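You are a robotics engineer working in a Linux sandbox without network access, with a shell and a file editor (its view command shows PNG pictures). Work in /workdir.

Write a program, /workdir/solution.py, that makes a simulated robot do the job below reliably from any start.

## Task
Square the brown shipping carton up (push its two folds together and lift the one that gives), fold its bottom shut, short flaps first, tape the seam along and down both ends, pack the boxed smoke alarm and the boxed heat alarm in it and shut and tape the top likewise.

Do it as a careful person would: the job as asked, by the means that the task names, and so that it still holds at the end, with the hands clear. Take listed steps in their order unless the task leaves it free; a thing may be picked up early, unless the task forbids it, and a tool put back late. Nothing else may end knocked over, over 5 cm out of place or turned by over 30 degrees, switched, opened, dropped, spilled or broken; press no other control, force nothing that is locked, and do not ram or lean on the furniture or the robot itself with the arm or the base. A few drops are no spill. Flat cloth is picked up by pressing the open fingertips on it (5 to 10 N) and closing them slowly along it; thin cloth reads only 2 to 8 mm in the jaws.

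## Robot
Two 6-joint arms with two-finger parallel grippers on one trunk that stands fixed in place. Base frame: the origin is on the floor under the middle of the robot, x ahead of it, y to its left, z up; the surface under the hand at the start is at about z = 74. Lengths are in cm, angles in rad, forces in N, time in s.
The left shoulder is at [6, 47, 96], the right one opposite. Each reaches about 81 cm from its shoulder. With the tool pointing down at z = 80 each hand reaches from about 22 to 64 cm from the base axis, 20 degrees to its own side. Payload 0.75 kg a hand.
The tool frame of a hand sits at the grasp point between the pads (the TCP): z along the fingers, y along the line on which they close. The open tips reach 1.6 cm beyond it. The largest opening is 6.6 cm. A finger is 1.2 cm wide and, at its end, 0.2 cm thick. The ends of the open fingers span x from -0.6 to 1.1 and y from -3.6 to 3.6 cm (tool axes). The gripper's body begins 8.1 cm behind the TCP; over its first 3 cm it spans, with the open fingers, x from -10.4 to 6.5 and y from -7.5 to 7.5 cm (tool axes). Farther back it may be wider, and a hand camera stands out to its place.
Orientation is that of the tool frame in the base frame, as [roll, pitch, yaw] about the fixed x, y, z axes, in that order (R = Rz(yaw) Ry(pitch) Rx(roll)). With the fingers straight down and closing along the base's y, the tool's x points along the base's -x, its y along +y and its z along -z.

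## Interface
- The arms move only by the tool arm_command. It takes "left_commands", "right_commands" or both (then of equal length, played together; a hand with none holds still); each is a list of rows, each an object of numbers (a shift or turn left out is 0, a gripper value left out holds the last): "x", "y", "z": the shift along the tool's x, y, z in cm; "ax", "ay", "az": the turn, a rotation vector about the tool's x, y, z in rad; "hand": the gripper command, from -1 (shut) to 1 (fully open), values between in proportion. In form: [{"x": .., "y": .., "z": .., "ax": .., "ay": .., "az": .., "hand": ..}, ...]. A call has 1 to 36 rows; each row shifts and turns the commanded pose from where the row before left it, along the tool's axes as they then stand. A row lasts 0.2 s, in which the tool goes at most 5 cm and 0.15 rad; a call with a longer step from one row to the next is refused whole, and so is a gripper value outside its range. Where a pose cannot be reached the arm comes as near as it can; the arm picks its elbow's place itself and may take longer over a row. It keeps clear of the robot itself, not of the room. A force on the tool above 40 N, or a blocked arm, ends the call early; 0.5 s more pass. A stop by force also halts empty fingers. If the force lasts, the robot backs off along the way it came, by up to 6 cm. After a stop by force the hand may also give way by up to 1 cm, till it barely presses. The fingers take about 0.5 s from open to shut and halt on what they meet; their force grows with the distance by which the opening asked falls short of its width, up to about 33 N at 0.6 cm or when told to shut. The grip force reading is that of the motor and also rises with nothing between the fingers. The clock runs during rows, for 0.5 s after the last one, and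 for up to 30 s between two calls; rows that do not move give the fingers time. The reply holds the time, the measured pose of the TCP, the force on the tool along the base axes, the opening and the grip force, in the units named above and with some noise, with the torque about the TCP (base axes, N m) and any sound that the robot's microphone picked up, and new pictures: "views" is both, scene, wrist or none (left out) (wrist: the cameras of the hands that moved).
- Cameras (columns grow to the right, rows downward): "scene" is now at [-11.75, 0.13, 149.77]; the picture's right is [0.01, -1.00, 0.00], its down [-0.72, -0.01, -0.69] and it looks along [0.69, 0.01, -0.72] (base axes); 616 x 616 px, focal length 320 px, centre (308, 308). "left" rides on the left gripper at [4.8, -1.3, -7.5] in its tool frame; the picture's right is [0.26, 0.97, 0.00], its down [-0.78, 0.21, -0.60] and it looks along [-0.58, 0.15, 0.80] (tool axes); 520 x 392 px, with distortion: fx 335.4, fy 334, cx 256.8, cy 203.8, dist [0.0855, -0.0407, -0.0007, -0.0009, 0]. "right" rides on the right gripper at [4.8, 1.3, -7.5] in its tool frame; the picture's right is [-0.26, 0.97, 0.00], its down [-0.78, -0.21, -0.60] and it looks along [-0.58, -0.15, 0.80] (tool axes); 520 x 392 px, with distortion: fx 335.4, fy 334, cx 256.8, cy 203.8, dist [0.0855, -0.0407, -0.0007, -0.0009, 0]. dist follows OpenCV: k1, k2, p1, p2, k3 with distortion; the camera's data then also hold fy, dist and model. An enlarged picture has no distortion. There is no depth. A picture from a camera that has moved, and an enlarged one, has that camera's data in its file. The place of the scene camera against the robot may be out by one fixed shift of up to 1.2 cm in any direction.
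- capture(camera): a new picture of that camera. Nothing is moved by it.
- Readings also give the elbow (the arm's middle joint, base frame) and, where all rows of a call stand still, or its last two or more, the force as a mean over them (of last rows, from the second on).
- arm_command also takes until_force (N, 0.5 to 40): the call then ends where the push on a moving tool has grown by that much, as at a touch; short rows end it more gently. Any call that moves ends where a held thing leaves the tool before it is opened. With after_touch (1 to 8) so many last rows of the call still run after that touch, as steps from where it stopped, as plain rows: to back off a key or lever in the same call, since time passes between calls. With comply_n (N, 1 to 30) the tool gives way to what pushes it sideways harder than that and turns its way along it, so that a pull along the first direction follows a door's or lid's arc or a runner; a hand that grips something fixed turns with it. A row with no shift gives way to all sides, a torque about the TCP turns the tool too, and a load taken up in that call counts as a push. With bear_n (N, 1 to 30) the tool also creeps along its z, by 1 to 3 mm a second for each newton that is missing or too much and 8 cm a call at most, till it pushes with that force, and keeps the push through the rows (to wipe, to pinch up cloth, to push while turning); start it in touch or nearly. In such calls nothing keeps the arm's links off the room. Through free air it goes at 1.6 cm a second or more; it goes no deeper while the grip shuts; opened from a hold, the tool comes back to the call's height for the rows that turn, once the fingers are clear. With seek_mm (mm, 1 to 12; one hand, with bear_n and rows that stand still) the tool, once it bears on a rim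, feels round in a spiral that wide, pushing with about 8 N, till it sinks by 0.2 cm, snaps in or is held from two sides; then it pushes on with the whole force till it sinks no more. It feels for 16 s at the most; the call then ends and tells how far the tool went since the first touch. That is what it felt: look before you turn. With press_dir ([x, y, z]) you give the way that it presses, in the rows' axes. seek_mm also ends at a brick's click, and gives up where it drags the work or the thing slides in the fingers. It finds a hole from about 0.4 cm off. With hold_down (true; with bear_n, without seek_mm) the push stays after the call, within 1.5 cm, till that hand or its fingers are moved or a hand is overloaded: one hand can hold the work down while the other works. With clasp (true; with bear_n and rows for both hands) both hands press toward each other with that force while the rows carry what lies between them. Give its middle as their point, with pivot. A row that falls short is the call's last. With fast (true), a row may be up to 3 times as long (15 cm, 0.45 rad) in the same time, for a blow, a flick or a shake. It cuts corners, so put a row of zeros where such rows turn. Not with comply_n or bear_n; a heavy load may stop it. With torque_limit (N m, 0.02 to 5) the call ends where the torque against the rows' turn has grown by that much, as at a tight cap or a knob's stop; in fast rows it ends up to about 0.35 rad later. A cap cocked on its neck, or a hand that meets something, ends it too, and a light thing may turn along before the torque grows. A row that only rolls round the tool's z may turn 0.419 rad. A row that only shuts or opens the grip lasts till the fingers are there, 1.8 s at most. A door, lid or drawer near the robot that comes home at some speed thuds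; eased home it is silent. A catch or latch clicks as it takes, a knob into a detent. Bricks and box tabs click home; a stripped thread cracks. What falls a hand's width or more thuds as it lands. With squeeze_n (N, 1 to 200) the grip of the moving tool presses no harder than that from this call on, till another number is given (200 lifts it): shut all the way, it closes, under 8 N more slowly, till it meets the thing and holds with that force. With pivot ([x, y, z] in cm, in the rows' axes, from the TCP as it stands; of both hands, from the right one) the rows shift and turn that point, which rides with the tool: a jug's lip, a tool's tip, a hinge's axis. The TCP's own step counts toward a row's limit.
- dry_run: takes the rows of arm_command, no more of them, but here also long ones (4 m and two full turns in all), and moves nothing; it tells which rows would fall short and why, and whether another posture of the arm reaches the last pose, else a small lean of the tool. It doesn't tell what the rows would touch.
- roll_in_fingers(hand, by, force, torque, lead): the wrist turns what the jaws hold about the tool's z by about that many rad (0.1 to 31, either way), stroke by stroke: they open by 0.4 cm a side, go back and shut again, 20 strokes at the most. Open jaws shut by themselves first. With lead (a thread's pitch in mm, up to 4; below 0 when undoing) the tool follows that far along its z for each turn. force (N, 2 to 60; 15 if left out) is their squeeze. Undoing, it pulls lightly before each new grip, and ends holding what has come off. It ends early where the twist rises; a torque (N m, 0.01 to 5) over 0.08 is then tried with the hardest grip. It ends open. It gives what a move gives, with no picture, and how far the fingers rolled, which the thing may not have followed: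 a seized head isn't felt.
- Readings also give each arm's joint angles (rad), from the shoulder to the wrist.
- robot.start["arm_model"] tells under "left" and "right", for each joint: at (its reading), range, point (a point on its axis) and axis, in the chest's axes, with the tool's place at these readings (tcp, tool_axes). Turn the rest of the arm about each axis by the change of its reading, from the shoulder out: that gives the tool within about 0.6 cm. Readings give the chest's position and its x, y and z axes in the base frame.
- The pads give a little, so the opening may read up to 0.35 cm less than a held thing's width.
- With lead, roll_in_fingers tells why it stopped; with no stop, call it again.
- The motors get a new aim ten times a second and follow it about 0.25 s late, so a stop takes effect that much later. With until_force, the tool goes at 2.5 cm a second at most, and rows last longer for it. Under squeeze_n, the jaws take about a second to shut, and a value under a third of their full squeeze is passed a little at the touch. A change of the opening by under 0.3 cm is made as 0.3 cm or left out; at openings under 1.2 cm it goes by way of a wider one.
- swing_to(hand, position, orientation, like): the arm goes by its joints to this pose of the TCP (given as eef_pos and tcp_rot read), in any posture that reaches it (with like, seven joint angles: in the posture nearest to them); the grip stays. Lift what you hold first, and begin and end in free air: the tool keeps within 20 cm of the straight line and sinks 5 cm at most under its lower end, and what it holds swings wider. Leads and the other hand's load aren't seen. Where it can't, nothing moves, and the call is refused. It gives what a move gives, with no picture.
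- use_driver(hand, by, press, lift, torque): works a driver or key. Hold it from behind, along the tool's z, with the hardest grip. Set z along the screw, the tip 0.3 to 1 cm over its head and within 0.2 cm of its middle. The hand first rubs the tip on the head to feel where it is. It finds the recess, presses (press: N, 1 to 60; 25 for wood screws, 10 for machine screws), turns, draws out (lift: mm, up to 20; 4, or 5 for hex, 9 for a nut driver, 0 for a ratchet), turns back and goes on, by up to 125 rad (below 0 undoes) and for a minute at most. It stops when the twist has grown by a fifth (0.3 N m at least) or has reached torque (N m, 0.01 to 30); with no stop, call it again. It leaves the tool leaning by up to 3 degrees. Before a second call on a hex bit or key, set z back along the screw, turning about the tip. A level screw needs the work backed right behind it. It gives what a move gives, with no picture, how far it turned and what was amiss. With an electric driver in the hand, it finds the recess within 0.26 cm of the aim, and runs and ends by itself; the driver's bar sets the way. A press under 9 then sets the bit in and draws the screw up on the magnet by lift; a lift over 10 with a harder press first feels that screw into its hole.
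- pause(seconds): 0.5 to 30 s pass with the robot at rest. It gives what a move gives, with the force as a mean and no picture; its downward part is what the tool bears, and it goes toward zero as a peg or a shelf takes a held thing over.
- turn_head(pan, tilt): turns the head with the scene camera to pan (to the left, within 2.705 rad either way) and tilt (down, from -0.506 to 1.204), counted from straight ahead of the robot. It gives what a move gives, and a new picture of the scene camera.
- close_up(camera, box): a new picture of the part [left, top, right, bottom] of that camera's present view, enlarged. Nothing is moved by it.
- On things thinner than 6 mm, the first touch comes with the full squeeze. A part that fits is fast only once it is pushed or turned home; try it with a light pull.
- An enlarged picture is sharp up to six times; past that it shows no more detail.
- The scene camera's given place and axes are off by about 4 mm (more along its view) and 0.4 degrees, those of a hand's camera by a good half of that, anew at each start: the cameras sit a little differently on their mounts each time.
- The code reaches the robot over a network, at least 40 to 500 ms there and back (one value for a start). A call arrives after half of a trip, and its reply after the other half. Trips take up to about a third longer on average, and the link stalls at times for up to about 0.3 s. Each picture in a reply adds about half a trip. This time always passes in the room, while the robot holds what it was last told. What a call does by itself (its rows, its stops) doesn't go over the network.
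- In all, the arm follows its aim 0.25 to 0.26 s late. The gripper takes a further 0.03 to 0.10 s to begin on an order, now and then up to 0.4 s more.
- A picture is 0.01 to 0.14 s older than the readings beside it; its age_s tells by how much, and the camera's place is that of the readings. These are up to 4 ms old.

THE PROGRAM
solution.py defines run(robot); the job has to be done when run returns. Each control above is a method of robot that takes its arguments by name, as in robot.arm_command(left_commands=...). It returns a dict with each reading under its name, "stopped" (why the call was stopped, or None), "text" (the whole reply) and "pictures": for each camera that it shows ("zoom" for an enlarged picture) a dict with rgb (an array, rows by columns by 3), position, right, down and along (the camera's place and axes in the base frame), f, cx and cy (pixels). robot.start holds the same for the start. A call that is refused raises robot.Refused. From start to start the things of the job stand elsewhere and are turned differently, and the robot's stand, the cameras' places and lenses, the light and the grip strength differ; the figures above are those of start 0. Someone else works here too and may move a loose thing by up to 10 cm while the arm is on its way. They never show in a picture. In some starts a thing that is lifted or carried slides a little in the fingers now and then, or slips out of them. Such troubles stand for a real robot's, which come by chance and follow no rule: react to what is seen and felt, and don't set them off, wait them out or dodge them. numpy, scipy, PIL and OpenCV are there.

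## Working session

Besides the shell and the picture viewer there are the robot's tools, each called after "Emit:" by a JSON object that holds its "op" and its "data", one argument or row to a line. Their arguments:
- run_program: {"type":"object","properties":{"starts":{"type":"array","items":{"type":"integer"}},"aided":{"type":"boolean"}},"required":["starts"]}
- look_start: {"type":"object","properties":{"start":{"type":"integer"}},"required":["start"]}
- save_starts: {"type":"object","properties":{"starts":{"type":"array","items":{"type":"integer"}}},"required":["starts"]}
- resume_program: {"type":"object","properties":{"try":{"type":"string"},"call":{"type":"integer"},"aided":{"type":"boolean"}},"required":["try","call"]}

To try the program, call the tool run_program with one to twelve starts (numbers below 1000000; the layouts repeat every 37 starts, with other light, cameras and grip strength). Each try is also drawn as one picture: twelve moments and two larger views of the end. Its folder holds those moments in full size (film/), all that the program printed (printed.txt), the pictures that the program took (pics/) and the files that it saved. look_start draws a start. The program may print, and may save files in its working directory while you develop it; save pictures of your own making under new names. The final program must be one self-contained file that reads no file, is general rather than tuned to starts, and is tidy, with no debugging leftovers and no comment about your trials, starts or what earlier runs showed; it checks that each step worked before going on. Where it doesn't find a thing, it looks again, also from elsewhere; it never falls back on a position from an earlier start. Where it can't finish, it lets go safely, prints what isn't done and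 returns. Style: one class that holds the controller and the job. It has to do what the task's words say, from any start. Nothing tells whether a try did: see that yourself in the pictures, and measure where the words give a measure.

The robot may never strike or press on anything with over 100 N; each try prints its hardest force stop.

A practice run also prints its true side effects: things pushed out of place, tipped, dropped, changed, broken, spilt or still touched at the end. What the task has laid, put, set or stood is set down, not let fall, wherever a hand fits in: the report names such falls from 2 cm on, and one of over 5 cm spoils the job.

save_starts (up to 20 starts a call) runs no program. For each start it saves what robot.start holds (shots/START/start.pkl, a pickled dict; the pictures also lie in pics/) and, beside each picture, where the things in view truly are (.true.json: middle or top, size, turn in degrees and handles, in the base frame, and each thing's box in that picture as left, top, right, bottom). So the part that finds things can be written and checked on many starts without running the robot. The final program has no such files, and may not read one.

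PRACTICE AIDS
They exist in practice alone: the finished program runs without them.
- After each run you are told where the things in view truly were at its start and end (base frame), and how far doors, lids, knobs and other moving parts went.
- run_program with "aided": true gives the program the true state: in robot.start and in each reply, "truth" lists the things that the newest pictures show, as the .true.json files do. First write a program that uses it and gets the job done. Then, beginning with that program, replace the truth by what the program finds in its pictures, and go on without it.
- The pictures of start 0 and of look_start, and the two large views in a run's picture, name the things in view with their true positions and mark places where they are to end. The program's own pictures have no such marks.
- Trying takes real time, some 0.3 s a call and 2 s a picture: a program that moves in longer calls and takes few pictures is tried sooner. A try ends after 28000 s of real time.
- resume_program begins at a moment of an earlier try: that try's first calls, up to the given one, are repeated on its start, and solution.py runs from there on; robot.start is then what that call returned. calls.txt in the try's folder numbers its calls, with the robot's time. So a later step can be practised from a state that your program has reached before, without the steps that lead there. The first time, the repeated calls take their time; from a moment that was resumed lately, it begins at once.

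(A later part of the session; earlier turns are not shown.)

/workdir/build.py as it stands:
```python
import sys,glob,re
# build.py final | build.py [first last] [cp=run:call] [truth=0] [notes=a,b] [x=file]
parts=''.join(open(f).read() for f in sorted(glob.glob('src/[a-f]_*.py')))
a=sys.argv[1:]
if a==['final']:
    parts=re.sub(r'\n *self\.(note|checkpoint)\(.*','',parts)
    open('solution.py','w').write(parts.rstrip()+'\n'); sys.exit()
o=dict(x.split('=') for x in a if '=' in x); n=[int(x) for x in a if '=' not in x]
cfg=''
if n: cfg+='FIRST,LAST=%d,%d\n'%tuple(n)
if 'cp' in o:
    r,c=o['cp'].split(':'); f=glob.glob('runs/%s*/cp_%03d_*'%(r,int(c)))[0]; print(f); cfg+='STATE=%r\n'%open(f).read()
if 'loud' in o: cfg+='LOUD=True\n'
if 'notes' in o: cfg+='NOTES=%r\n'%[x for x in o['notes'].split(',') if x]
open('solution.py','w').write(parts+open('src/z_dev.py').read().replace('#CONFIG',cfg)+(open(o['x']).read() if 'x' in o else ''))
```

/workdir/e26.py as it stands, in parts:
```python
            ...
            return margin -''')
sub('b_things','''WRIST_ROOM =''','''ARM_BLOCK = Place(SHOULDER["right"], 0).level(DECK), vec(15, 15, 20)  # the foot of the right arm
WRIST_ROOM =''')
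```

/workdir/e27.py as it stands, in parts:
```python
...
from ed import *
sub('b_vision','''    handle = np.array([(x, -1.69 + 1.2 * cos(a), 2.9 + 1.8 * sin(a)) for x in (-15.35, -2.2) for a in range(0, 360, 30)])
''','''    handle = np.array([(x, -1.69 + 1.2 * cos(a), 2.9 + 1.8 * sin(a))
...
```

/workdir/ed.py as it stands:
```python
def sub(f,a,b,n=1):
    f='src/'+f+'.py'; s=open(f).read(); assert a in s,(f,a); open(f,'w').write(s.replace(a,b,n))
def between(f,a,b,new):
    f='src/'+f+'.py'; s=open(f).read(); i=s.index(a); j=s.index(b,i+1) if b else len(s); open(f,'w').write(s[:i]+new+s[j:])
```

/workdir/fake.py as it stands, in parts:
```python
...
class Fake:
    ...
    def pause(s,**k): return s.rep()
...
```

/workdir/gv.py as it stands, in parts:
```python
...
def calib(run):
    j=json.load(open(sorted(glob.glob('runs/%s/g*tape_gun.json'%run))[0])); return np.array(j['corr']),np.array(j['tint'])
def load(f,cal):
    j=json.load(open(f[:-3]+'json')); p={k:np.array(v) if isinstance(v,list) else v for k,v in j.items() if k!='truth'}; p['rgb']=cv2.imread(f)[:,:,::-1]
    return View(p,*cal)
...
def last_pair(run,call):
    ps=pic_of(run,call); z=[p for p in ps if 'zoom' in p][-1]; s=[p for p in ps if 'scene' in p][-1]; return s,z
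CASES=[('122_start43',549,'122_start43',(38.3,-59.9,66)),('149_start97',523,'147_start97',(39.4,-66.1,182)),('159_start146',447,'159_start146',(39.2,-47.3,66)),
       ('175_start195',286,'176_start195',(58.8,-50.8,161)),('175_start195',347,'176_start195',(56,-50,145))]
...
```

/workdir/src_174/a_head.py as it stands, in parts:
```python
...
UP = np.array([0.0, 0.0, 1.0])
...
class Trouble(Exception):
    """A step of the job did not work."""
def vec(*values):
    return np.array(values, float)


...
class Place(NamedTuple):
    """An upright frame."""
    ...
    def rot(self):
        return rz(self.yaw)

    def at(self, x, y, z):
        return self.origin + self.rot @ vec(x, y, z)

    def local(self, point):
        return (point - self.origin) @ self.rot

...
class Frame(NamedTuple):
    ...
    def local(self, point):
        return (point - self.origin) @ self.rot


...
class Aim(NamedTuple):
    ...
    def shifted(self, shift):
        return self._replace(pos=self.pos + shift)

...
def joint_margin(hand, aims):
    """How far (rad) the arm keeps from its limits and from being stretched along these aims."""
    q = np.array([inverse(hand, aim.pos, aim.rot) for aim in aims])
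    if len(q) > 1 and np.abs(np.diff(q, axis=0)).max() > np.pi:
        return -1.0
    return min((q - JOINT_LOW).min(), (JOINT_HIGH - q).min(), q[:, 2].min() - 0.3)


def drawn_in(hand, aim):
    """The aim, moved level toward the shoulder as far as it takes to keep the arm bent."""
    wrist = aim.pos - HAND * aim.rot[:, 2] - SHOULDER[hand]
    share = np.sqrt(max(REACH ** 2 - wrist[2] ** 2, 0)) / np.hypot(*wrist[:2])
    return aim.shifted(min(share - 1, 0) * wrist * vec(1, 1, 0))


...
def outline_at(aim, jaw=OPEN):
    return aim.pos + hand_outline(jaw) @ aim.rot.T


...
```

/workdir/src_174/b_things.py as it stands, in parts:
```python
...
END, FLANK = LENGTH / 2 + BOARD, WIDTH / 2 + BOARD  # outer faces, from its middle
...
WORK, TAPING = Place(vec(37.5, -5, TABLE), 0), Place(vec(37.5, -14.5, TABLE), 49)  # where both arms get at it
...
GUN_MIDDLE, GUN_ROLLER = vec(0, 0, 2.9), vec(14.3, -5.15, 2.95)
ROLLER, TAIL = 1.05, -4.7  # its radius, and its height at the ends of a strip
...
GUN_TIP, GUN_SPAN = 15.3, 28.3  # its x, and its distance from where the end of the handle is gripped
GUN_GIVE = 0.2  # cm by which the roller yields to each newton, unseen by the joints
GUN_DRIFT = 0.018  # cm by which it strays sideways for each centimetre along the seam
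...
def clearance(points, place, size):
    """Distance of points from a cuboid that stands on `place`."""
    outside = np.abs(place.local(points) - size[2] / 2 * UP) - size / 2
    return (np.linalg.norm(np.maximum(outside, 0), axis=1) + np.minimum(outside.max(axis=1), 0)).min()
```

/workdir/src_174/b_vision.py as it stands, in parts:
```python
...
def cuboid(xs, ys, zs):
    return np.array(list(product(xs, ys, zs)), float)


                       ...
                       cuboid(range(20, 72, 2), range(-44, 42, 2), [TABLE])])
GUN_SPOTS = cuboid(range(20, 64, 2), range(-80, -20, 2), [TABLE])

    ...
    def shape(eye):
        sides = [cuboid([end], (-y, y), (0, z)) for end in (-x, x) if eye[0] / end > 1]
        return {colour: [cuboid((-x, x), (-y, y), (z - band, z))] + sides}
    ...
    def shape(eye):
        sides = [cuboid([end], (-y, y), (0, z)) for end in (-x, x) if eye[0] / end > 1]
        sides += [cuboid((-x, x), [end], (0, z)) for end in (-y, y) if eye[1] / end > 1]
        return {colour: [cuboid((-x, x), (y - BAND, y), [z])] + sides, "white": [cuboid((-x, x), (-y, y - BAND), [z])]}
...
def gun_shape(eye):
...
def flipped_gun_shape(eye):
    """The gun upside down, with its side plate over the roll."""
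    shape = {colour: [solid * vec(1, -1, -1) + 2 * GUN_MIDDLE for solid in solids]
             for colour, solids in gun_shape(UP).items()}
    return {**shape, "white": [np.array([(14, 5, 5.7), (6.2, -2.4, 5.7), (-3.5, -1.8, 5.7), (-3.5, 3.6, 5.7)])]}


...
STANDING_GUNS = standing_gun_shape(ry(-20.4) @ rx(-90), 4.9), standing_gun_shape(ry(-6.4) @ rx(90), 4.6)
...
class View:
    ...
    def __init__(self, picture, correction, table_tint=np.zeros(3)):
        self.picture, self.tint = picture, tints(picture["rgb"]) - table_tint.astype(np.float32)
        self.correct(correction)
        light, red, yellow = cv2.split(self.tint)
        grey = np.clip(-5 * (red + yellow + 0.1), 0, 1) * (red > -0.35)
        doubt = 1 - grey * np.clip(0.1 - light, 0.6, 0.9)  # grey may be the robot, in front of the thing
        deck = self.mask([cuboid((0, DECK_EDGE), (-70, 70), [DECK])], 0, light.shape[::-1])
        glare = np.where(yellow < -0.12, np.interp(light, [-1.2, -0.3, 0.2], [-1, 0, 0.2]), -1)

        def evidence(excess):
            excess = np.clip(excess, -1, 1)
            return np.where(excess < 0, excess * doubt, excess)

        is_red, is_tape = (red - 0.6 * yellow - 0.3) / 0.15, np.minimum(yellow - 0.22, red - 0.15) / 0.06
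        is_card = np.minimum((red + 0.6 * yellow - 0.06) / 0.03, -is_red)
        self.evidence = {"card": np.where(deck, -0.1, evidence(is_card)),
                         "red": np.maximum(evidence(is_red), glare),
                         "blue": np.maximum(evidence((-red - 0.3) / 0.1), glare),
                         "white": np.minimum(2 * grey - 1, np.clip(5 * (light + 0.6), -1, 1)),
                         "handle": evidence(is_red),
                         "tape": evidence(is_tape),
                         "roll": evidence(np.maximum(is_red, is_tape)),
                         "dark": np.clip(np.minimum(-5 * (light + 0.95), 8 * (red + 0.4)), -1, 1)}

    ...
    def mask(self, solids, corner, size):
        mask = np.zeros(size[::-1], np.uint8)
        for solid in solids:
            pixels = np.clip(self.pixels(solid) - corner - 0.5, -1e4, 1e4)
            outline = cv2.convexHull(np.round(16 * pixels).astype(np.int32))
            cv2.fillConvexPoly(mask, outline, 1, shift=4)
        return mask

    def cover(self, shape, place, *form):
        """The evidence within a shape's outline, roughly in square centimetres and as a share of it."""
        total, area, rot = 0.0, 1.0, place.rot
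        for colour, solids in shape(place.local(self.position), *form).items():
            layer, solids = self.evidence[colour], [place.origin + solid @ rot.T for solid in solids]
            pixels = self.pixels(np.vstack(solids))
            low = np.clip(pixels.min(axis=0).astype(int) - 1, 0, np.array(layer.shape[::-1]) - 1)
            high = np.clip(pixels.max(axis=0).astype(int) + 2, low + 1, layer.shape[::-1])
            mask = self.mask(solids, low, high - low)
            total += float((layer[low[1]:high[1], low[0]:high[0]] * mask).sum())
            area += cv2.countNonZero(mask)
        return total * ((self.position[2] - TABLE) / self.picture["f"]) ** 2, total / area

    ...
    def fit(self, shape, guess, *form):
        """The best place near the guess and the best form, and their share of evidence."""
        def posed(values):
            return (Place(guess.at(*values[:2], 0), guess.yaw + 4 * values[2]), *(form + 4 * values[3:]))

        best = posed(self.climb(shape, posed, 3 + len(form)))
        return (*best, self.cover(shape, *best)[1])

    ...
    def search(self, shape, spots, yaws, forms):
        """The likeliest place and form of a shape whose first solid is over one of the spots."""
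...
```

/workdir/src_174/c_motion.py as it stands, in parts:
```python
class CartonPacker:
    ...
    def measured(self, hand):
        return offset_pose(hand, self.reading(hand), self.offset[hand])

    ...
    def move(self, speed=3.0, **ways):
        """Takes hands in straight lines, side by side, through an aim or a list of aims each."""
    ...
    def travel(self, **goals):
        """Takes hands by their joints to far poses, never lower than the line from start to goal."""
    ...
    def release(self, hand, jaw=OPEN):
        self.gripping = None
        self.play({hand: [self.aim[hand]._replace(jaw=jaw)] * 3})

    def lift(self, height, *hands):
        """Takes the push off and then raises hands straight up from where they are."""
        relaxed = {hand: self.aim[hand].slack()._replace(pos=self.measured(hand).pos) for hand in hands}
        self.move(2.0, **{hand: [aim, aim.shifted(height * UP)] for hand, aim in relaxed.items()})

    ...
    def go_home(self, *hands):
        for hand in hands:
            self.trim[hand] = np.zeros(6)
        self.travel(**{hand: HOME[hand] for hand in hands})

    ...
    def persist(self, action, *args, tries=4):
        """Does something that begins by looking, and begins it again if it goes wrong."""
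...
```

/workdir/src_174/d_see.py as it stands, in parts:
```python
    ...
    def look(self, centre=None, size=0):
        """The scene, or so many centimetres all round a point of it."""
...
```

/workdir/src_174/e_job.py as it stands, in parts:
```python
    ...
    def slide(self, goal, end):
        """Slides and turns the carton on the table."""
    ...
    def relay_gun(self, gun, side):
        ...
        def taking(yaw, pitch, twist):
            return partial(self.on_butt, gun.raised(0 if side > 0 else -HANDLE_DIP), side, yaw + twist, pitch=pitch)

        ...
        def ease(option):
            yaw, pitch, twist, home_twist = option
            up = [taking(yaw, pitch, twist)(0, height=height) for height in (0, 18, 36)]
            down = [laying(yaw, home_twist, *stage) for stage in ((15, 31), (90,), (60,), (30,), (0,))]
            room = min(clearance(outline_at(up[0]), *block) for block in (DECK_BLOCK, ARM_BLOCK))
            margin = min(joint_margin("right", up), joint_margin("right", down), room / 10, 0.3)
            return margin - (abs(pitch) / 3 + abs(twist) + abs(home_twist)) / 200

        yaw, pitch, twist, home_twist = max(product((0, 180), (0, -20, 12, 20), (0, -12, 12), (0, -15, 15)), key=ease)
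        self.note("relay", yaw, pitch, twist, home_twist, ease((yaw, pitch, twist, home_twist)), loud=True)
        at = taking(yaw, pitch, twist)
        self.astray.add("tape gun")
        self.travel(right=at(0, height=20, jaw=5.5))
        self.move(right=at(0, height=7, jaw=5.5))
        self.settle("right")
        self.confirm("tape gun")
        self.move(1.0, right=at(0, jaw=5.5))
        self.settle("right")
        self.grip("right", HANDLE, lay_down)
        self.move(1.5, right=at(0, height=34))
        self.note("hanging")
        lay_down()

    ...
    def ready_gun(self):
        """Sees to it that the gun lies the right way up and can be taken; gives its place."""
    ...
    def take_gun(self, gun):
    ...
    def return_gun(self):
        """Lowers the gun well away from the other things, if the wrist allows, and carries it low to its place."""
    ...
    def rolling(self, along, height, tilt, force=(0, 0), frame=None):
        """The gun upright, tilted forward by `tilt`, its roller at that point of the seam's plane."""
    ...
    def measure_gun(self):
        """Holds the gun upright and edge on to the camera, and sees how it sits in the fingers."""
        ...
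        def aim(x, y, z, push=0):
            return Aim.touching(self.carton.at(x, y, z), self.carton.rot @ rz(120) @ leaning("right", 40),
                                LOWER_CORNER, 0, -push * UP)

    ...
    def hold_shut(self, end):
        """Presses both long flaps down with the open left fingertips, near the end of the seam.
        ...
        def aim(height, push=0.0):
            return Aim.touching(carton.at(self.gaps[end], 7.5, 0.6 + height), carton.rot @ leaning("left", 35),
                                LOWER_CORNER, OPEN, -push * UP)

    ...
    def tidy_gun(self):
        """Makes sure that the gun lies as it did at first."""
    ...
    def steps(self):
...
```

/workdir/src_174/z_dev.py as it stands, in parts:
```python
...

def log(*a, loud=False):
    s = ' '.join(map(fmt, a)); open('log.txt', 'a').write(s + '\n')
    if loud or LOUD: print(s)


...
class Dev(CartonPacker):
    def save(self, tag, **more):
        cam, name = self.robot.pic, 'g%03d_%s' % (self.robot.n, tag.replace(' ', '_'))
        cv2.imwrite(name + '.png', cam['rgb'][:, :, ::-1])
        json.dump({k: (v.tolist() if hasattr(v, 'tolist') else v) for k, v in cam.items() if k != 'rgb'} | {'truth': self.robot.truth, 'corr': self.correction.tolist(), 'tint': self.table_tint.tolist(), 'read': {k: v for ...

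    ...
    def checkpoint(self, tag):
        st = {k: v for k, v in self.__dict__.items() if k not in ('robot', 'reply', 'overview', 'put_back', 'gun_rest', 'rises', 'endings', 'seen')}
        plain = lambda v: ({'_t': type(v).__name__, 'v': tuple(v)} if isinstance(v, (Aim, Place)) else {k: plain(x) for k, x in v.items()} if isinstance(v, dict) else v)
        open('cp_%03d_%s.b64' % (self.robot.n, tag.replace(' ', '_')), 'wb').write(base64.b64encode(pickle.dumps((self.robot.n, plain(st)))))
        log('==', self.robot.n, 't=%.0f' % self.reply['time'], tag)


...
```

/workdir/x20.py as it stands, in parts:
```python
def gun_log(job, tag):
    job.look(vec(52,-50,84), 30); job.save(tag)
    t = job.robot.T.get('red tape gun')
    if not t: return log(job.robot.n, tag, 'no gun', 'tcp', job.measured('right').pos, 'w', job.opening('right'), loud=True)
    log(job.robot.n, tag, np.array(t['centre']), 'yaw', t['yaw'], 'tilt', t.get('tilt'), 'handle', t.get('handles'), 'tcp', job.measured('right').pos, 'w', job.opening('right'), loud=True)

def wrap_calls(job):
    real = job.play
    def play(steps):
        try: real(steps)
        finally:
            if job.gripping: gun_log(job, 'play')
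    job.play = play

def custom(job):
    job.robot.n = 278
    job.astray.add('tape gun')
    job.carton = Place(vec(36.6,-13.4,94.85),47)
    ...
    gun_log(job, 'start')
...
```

View /workdir/m_a.png

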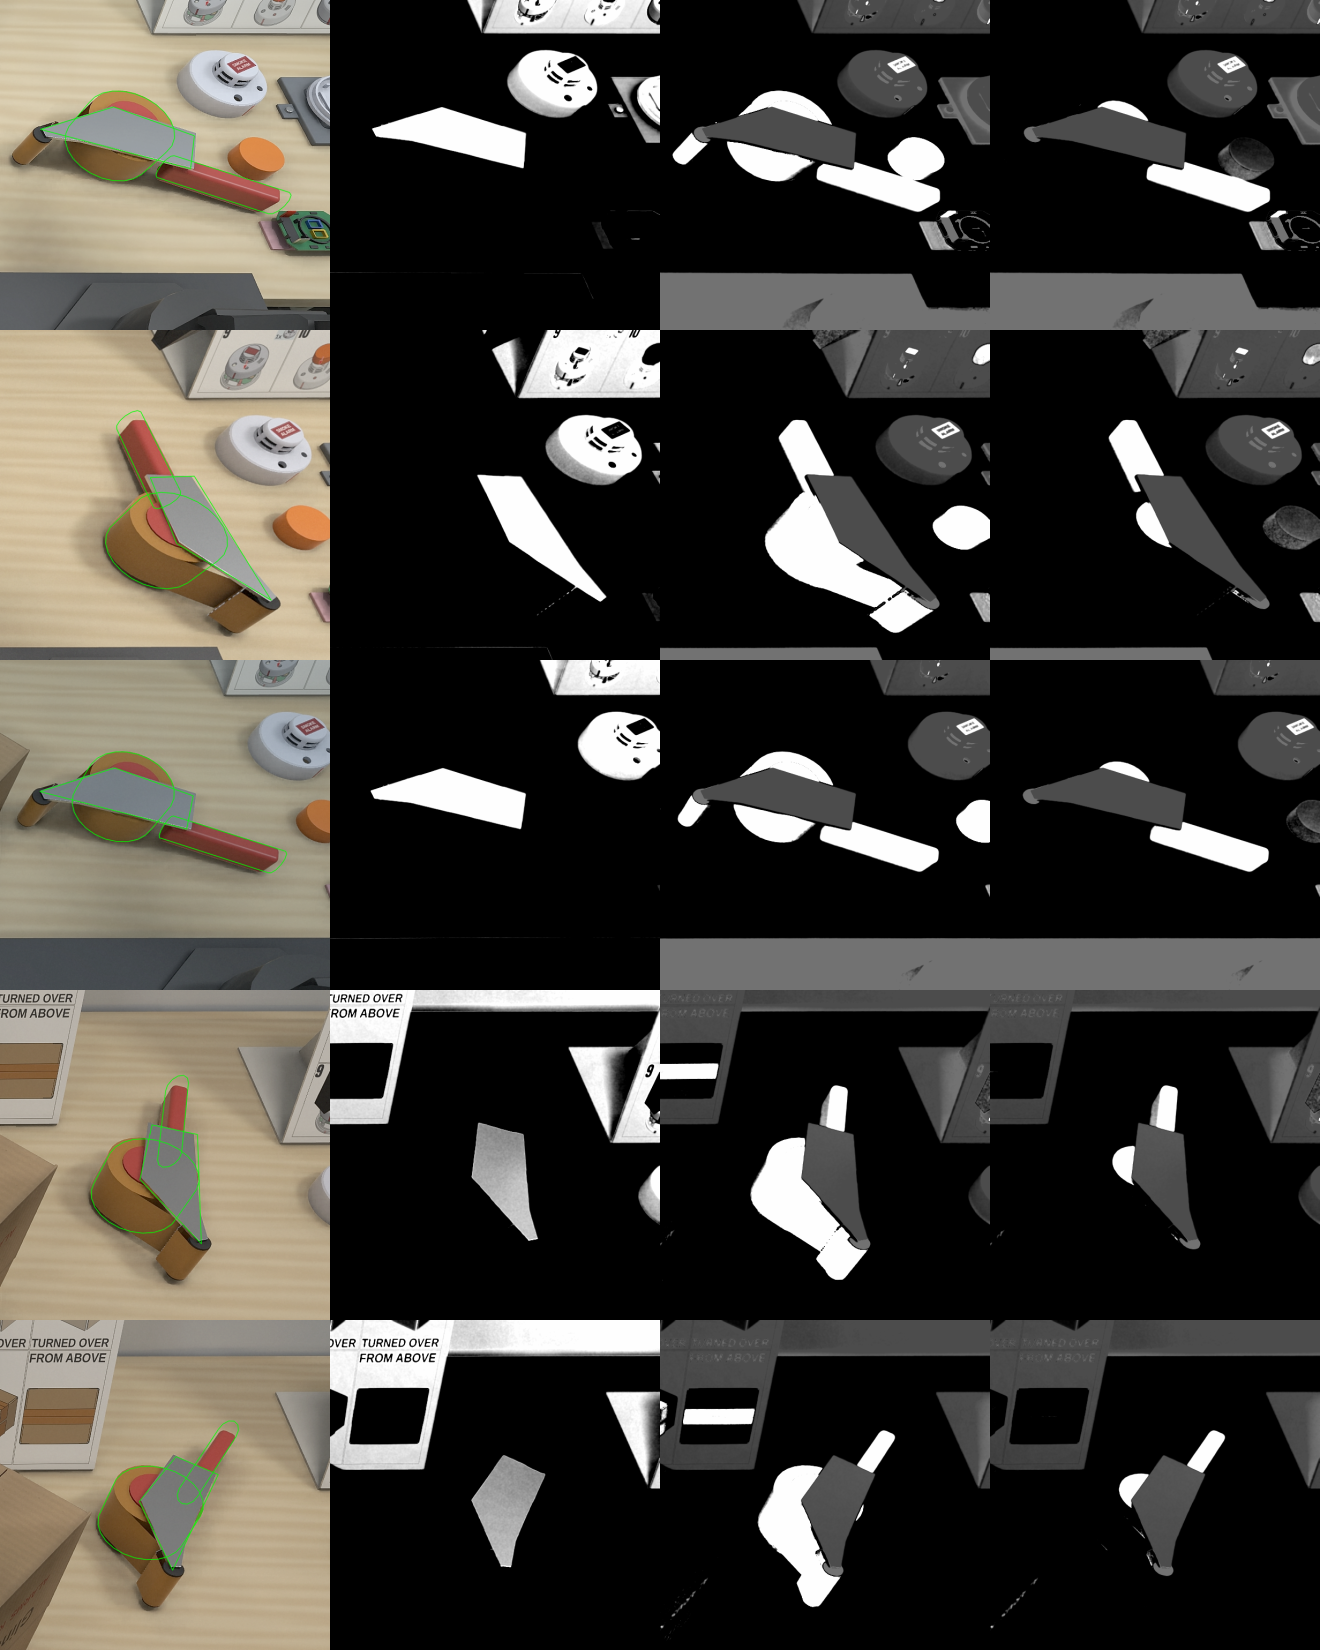

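```bash
cd /workdir && sed -n '/^def clearance/,/^$/p;/^def outline_at/,/^$/p' src/*.py; sed -n '/def relay_gun/,/def topple_gun/p' src/*.py | grep -n note; cat > e34.py <<'EOF'
from ed import *
sub('b_vision','''                         "white": np.minimum(2 * grey - 1, np.clip(5 * (light + 0.6), -1, 1)),
''','''                         "white": np.minimum(2 * grey - 1, np.clip(5 * (light + 0.6), -1, 1)),
                         "plate": np.minimum(2 * grey - 1, np.clip(5 * (light + 0.95), -1, 1)),
''')
sub('b_vision','''        total, area, rot = 0.0, 1.0, place.rot
        for colour, solids in shape(place.local(self.position), *form).items():
            layer, solids = self.evidence[colour], [place.origin + solid @ rot.T for solid in solids]
            pixels = self.pixels(np.vstack(solids))
''','''        total, area, rot = 0.0, 1.0, place.rot
        parts = {colour: [place.origin + solid @ rot.T for solid in solids]
                 for colour, solids in shape(place.local(self.position), *form).items()}
        for colour, solids in parts.items():
            layer, pixels = self.evidence[colour], self.pixels(np.vstack(solids))
''')
sub('b_vision','''            mask = self.mask(solids, low, high - low)
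''','''            mask = self.mask(solids, low, high - low)
            if "plate" in parts and colour != "plate":  # it hides what lies under it
                mask &= 1 - self.mask(parts["plate"], low, high - low)
''')
sub('b_vision','''    shape = {colour: [solid * vec(1, -1, -1) + 2 * GUN_MIDDLE for solid in solids]
             for colour, solids in gun_shape(UP).items()}
    return {**shape, "white": [np.array([(14, 5, 5.7), (6.2, -2.4, 5.7), (-3.5, -1.8, 5.7), (-3.5, 3.6, 5.7)])]}
''','''    shape = {colour: [solid * vec(1, -1, -1) + 2 * GUN_MIDDLE for solid in solids]
             for colour, solids in gun_shape(UP).items()}
    return {**shape, "plate": [np.array([(14, 5, 5.7), (6.2, -2.4, 5.7), (-3.5, -1.8, 5.7), (-3.5, 3.6, 5.7)])]}
''')
sub('b_vision','GUN_SPOTS = cuboid(range(20, 64, 2)','GUN_SPOTS = cuboid(range(20, 72, 2)')
EOF
python3 e34.py && cat > gv2.py <<'EOF'
from gv import *
import re
shapes=[flipped_gun_shape,*STANDING_GUNS,gun_shape]
cases=[(r,c,cr) for r,c,cr,_ in CASES]+[('175_start195',c,'176_start195') for c in (400,520,690)]+[('149_start97',461,'147_start97'),('149_start97',487,'147_start97'),('153_start97',474,'147_start97'),('153_start97',509,'147_start97'),('153_start97',547,'147_start97'),('154_start122',494,'154_start122'),('159_start146',493,'159_start146'),('172_start178',486,'172_start178'),('147_start90',267,'147_start90'),('146_start58',442,'146_start58')]
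for run,call,cr in cases:
    s,z=last_pair(run,call); cal=calib(cr); vs,vz=load(s,cal),load(z,cal); out=[]; t=time.time()
    for sh in shapes:
        g=vs.search(sh,GUN_SPOTS,range(0,360,30),[()])
        if not g: out.append('none'); continue
        p,share=vz.fit(sh,*g); out.append('(%.0f %.0f|%4.0f) %.2f'%(*g[0].origin[:2],g[0].yaw,share))
    print('%-14s'%run,call,' | '.join(out),'%.1fs'%(time.time()-t))
EOF
python3 gv2.py
```

```text
def outline_at(aim, jaw=OPEN):
    return aim.pos + hand_outline(jaw) @ aim.rot.T

def clearance(points, place, size):
    """Distance of points from a cuboid that stands on `place`."""
    outside = np.abs(place.local(points) - size[2] / 2 * UP) - size / 2
    return (np.linalg.norm(np.maximum(outside, 0), axis=1) + np.minimum(outside.max(axis=1), 0)).min()

31:        self.note("relay", yaw, pitch, twist, home_twist, ease((yaw, pitch, twist, home_twist)), loud=True)
42:        self.note("hanging")
122_start43    549 (38 -60|  66) 0.85 | (27 -80| 239) 0.14 | (29 -80| 244) 0.31 | (39 -60|  46) 0.23 2.3s
149_start97    523 (39 -66| 182) 0.84 | (38 -64| 160) 0.34 | (38 -64| 156) 0.25 | (40 -66| 163) 0.43 2.1s
159_start146   447 (39 -47|  67) 0.87 | (38 -46|  69) 0.11 | (37 -47|  72) 0.26 | (40 -47|  47) 0.24 2.3s
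175_start195   286 (59 -51| 161) 0.85 | (53 -45| 144) 0.30 | (57 -48| 143) 0.23 | (58 -50| 142) 0.37 2.0s
175_start195   347 (61 -49| 145) 0.84 | (57 -42| 146) 0.24 | (60 -44| 145) 0.09 | (61 -48| 125) 0.23 2.0s
175_start195   400 (61 -49| 145) 0.91 | (56 -42| 147) 0.24 | (59 -46| 135) 0.13 | (61 -48| 125) 0.34 2.0s
175_start195   520 (61 -49| 145) 0.91 | (57 -43| 146) 0.23 | (59 -46| 135) 0.13 | (61 -48| 125) 0.34 1.9s
175_start195   690 (61 -49| 144) 0.84 | (57 -42| 147) 0.24 | (59 -44| 145) 0.09 | (61 -48| 125) 0.23 2.0s
149_start97    461 (52 -52| 140) -0.27 | (51 -50| 132) 0.54 | (50 -49| 130) 0.26 | (52 -52| 112) 0.14 1.9s
149_start97    487 (65 -89| 307) 0.00 | (50 -53| 140) 0.60 | (48 -52| 140) 0.30 | (50 -54| 126) 0.00 1.8s
153_start97    474 (39 -60| 183) 0.85 | (38 -58| 161) 0.35 | (38 -58| 160) 0.26 | (40 -60| 164) 0.41 2.1s
153_start97    509 (43 -63|  26) 0.11 | (41 -61|  26) 0.62 | (42 -62|  31) 0.55 | (43 -63|   4) 0.92 2.6s
153_start97    547 (60 -82| 307) -0.07 | (48 -55| 111) 0.71 | (47 -53| 115) 0.63 | (49 -54|  94) 0.89 2.4s
154_start122   494 (48 -72| 265) 0.25 | (47 -53| 107) 0.72 | (47 -52| 111) 0.63 | (49 -54|  90) 0.90 2.5s
159_start146   493 (63 -69|  16) 0.04 | (40 -48|  24) 0.66 | (40 -48|  31) 0.57 | (42 -49|   5) 0.93 2.7s
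172_start178   486 (43 -58|  20) 0.08 | (41 -57|  20) 0.63 | (41 -57|  27) 0.55 | (43 -59|   1) 0.93 3.1s
147_start90    267 (37 -66|  30) 0.13 | (35 -65|  34) 0.66 | (36 -65|  37) 0.60 | (37 -66|  11) 0.93 2.8s
146_start58    442 (47 -61|  31) 0.15 | (45 -60|  33) 0.67 | (45 -60|  40) 0.61 | (47 -62|  12) 0.96 2.7s
```

```bash
cd /workdir && F=$(grep -l "def relay_gun" src/*.py | sed 's/src\///;s/.py//') && echo $F && cat > e35.py <<EOF
from ed import *
F='$F'
sub(F,'''            up = [taking(yaw, pitch, twist)(0, height=height) for height in (0, 18, 36)]
''','''            at = taking(yaw, pitch, twist)
            up = [at(0)] + [drawn_in("right", at(0, height=height)) for height in (18, 36)]
''')
sub(F,'''            margin = min(joint_margin("right", up), joint_margin("right", down), room / 10, 0.3)
''','''            gap = clearance(outline_at(up[0]), Place(gun.at(6, 0, 0), gun.yaw), GUN_BODY)
            margin = min(joint_margin("right", up), joint_margin("right", down), room / 10, gap / 4, 0.3)
''')
sub(F,'''        yaw, pitch, twist, home_twist = max(product((0, 180), (0, -20, 12, 20), (0, -12, 12), (0, -15, 15)), key=ease)
''','''        options = product((0, 180), (0, -20, 12, 20, 27), (0, -12, 12), (0, -15, 15))
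        yaw, pitch, twist, home_twist = max(options, key=ease)
''')
sub(F,'self.travel(right=at(0, height=20, jaw=5.5))','self.travel(right=drawn_in("right", at(0, height=20, jaw=5.5)))')
sub(F,'self.move(1.5, right=at(0, height=34))','self.move(1.5, right=drawn_in("right", at(0, height=34)))')
sub('b_things','GUN_GIVE =','GUN_BODY = vec(19, 12.6, 6)  # all but its handle\nGUN_GIVE =')
EOF
python3 e35.py && python3 build.py cp=176:178 notes=x x=x20.py
```

```text
e_job
runs/176_start195/cp_178_5_taping_the_bottom.b64
```

Emit:
{"op": "resume_program", "data": {
  "try": "175_start195",
  "call": 278,
  "aided": true
}}

```text
start 195: the program ran to its end; ended at 511 s after 50 calls; force stops 0; side effects: shipper back bottom is still touched; shipper front bottom is still touched; sh smoke is still touched; sh heat is still touched; picture: runs/178_start195/film.png
truly, at the start (base frame, cm): boxed smoke alarm middle [45.8, 6.5, 79.2], turned -18.0 degrees; brown shipping carton inside top [35.1, -12.5, 82.8], turned -91.0 degrees; boxed heat alarm middle [57.1, 18.6, 79.2], turned 166.0 degrees; brown shipping carton front bottom flap middle [30.2, -12.4, 74.2], turned to 0.0 degrees (shut 90.0, open 0.0); brown shipping carton left bottom flap middle [30.6, -8.9, 74.9], turned to 0.0 degrees (shut 90.0, open 0.0); brown shipping carton back bottom flap middle [29.8, -29.4, 75.2], turned to 0.0 degrees (shut 90.0, open 0.0); brown shipping carton left wall middle [40.9, -9.1, 74.9], turned to 2.0 degrees (shut 90.0, open 0.0); brown shipping carton back wall middle [40.5, -29.6, 75.2], turned to 178.0 degrees (shut 90.0, open 0.0); brown shipping carton left top flap middle [51.1, -9.3, 74.9], turned to 0.0 degrees (shut 90.0, open 0.0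); brown shipping carton front top flap middle [51.4, -12.8, 74.2], turned to 0.0 degrees (shut 90.0, open 0.0); brown shipping carton back top flap middle [51.1, -29.8, 75.2], turned to 0.0 degrees (shut 90.0, open 0.0)
truly, at the end (base frame, cm): brown shipping carton middle [31.7, -20.3, 88.9], turned -42.0 degrees; boxed smoke alarm middle [-6.1, -3.8, 88.5], turned 91.0 degrees; brown shipping carton inside top [37.5, -13.8, 94.6], turned -42.0 degrees; boxed heat alarm middle [7.3, -3.8, 88.5], turned 92.0 degrees; brown shipping carton left bottom flap middle [31.7, -8.6, 94.8], turned to 90.0 degrees (shut 90.0, open 0.0); brown shipping carton front bottom flap middle [34.6, -17.1, 95.2], turned to 89.8 degrees (shut 90.0, open 0.0); brown shipping carton back bottom flap middle [40.5, -10.6, 95.2], turned to 90.3 degrees (shut 90.0, open 0.0); brown shipping carton left wall middle [28.5, -5.6, 88.9], turned to 89.7 degrees (shut 90.0, open 0.0); brown shipping carton back wall middle [43.4, -7.4, 88.9], turned to 90.3 degrees (shut 90.0, open 0.0); brown shipping carton right bottom flap middle [43.4, -19.1, 94.8], turned to 90.0 degrees (shut 90.0, open 0.0); brown shipping carton left top flap middle [28.5, -5.6, 78.6], turned to 0.0 degrees (shut 90.0, open 0.0); brown shipping carton right wall middle [46.6, -22.0, 88.9], turned to 89.7 degrees (shut 90.0, open 0.0); brown shipping carton front top flap middle [31.7, -20.2, 78.3], turned to 1.2 degrees (shut 90.0, open 0.0); brown shipping carton right top flap middle [46.5, -22.0, 78.7], turned to 0.7 degrees (shut 90.0, open 0.0); red tape gun middle [47.0, -53.7, 76.9], turned 5.0 degrees
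truly, parts that move: brown shipping carton front bottom flap turns from 90 (shut) to 0 (open) degrees: 0 at the start, 0 to 89.8 on the way, 89.8 at the end; brown shipping carton left bottom flap turns from 90 (shut) to 0 (open) degrees: 0 at the start, 0 to 90 on the way, 90 at the end; brown shipping carton back bottom flap turns from 90 (shut) to 0 (open) degrees: 0 at the start, 0 to 90.3 on the way, 90.3 at the end; brown shipping carton left wall turns from 90 (shut) to 0 (open) degrees: 2 at the start, 2 to 89.9 on the way, 89.7 at the end; brown shipping carton back wall turns from 90 (shut) to 0 (open) degrees: 178 at the start, 90.1 to 178 on the way, 90.3 at the end; brown shipping carton left top flap turns from 90 (shut) to 0 (open) degrees: 0 at the start, 0 to 0 on the way, 0 at the end; brown shipping carton front top flap turns from 90 (shut) to 0 (open) degrees: 0 at the start, 0 to 1.3 on the way, 1.2 at the end; brown shipping carton back top flap turns from 90 (shut) to 0 (open) degrees: 0 at the start, 0 to 0 on the way, 0 at the end
281 start no gun tcp [ 29.46 -40.57 111.72] w 2.49
289 fallen tape gun 0 (58.8 -50.8 74.0|161) 0.85 0.37  
found (58.8 -50.8 74.0|161) flipped_gun_shape home (46.3 -54.0 74.0|5)
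291 relay 180 27 0 0 0.14  
302 play [ 61.2 -52.1  96.3] yaw 163.00 tilt 109 handle [[63.5, -54.6, 105.1]] tcp [ 64.44 -55.7  109.6 ] w 2.17
304 play [ 28.8 -55.  102.2] yaw -175.00 tilt 113 handle [[32.7, -56.4, 110.8]] tcp [ 34.57 -56.55 114.94] w 2.17
306 play [ 64.7 -52.1  94.7] yaw 3.00 tilt 77 handle [[62.8, -53.9, 103.8]] tcp [ 61.62 -54.43 109.47] w 2.17
308 play [ 65.1 -52.1  89.2] yaw 3.00 tilt 76 handle [[63.1, -53.9, 98.3]] tcp [ 61.87 -54.44 104.01] w 2.17
310 play [ 65.  -52.1  89.2] yaw 3.00 tilt 76 handle [[63.0, -53.9, 98.3]] tcp [ 61.8  -54.38 104.  ] w 2.17
312 play [ 65.1 -52.1  89.2] yaw 3.00 tilt 76 handle [[63.0, -53.9, 98.3]] tcp [ 61.84 -54.38 103.98] w 2.17
314 play [ 65.2 -52.1  89.2] yaw 2.00 tilt 76 handle [[63.1, -53.9, 98.3]] tcp [ 61.87 -54.41 103.94] w 2.17
316 play [ 65.2 -52.1  89.2] yaw 2.00 tilt 76 handle [[63.1, -53.9, 98.2]] tcp [ 61.82 -54.42 103.9 ] w 2.17
318 play [ 46.9 -53.8  77.1] yaw 4.00 tilt 1 handle [[37.7, -56.1, 77.2]] tcp [ 33.31 -56.63  79.05] w 2.17
320 play [ 47.  -53.7  76.9] yaw 4.00 tilt 0 handle [[37.8, -56.1, 76.9]] tcp [ 33.35 -56.66  78.72] w 2.17
322 play [ 47.  -53.7  76.9] yaw 5.00 tilt 1 handle [[37.8, -56.2, 76.8]] tcp [ 33.39 -56.77  78.59] w 2.17
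324 play [ 47.  -53.7  77. ] yaw 5.00 tilt 1 handle [[37.8, -56.2, 76.8]] tcp [ 33.38 -56.79  78.53] w 2.17
328 end [ 47.  -53.7  76.9] yaw 5.00 tilt 0 handle [[37.8, -56.2, 76.9]] tcp [ 29.9  -40.39 111.83] w 5.48
```

```bash
cd /workdir
cat > x21.py <<'EOF'

def gun_now(job):
    job.look(); job.look(vec(45,-45,80), 40)
    t = job.robot.T.get('red tape gun')
    return '(%.0f %.0f %.0f|%s t%s)' % (*t['centre'], t['yaw'], t.get('tilt')) if t else 'unseen'

def custom(job):
    for i, (name, step) in enumerate(job.steps()[:5]):
        job.checkpoint('%d %s' % (i, name)); step()
    rng = np.random.default_rng(int(abs(job.robot.start['left_eef_pos'][0]) * 1000) + SEED)
    real, st = job.play, {'left': None, 'rows': 0}
    def play(steps):
        n = len(steps.get('right', []))
        if job.gripping == 'right' and n and not job.aim['right'].jaw:
            st['rows'] += n
            if st['left'] is not None:
                if st['left'] < n:
                    k, st['left'] = st['left'], None
                    if k: real({h: s[:k] for h, s in steps.items()})
                    log('  drop at', job.robot.n, job.measured('right').pos.round(), loud=True)
                    job.release('right', 3.2); job.robot.pause(seconds=1.0)
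                    job.checkpoint('dropped'); job.look(vec(45,-40,80), 42); job.save('dropped')
                    raise Trouble('a thing slipped out of the fingers')
                st['left'] -= n
        real(steps)
    job.play = play
    def trial():
        job.slide(TAPING, 'bottom'); job.hold_shut('bottom')
        job.take_gun(job.ready_gun()); job.measure_gun()
        start = job.rolling(-END - ROLLER - 3, 3, 0)
        job.travel(right=start.shifted(vec(-3, -10, 0))); job.move(2.0, right=start)
        keep, st['left'] = st['left'], None
        job.move(right=start.shifted(vec(-3, -10, 0))); job.move(right=start.shifted(vec(-3, -10, 12)))
        job.lift(5, 'left'); job.go_home('left'); job.move(right=job.rolling(0, 8, 30))
        st['left'] = keep
        job.return_gun(); job.tidy_gun()
    for i in range(DROPS):
        st['left'], st['rows'], n0 = int(rng.integers(8, 125)), 0, job.robot.n
        try: job.persist(trial, tries=8)
        except Trouble as t:
            log('DROP', i, 'FAILED', t, job.robot.n - n0, 'calls', gun_now(job), loud=True); job.save('failed'); return
        log('DROP', i, 'ok', job.robot.n - n0, 'calls', 'rows', st['rows'], 'not dropped' if st['left'] is not None else '', loud=True)
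SEED, DROPS = 0, 4
EOF
grep -n "loud=True" src/[b-f]_*.py | cut -c1-170; sed -i 's/^def log(\*a, loud=False):/QUIET = ()\n\n\ndef log(*a, loud=False):/; s/    if loud or LOUD: print(s)/    if (loud or LOUD) and not any(q in s for q in QUIET): print(s)/' src/z_dev.py; echo "QUIET = ('fallen', 'relay', 'HEARD', 'retry', 'TEXT')" >> x21.py; python3 build.py notes=x x=x21.py
```

```text
src/c_motion.py:313:                self.note("retry", action.__name__, trouble, loud=True)
src/d_see.py:134:        self.note("fallen", name, shapes.index(shape), place, share, best(usual)[2], loud=True)
src/e_job.py:105:            self.note("q tipping", quarter, room, postures, loud=True)
src/e_job.py:594:        self.note("relay", yaw, pitch, twist, home_twist, ease((yaw, pitch, twist, home_twist)), loud=True)
src/e_job.py:723:            self.note("lane", lane, loud=True)
```

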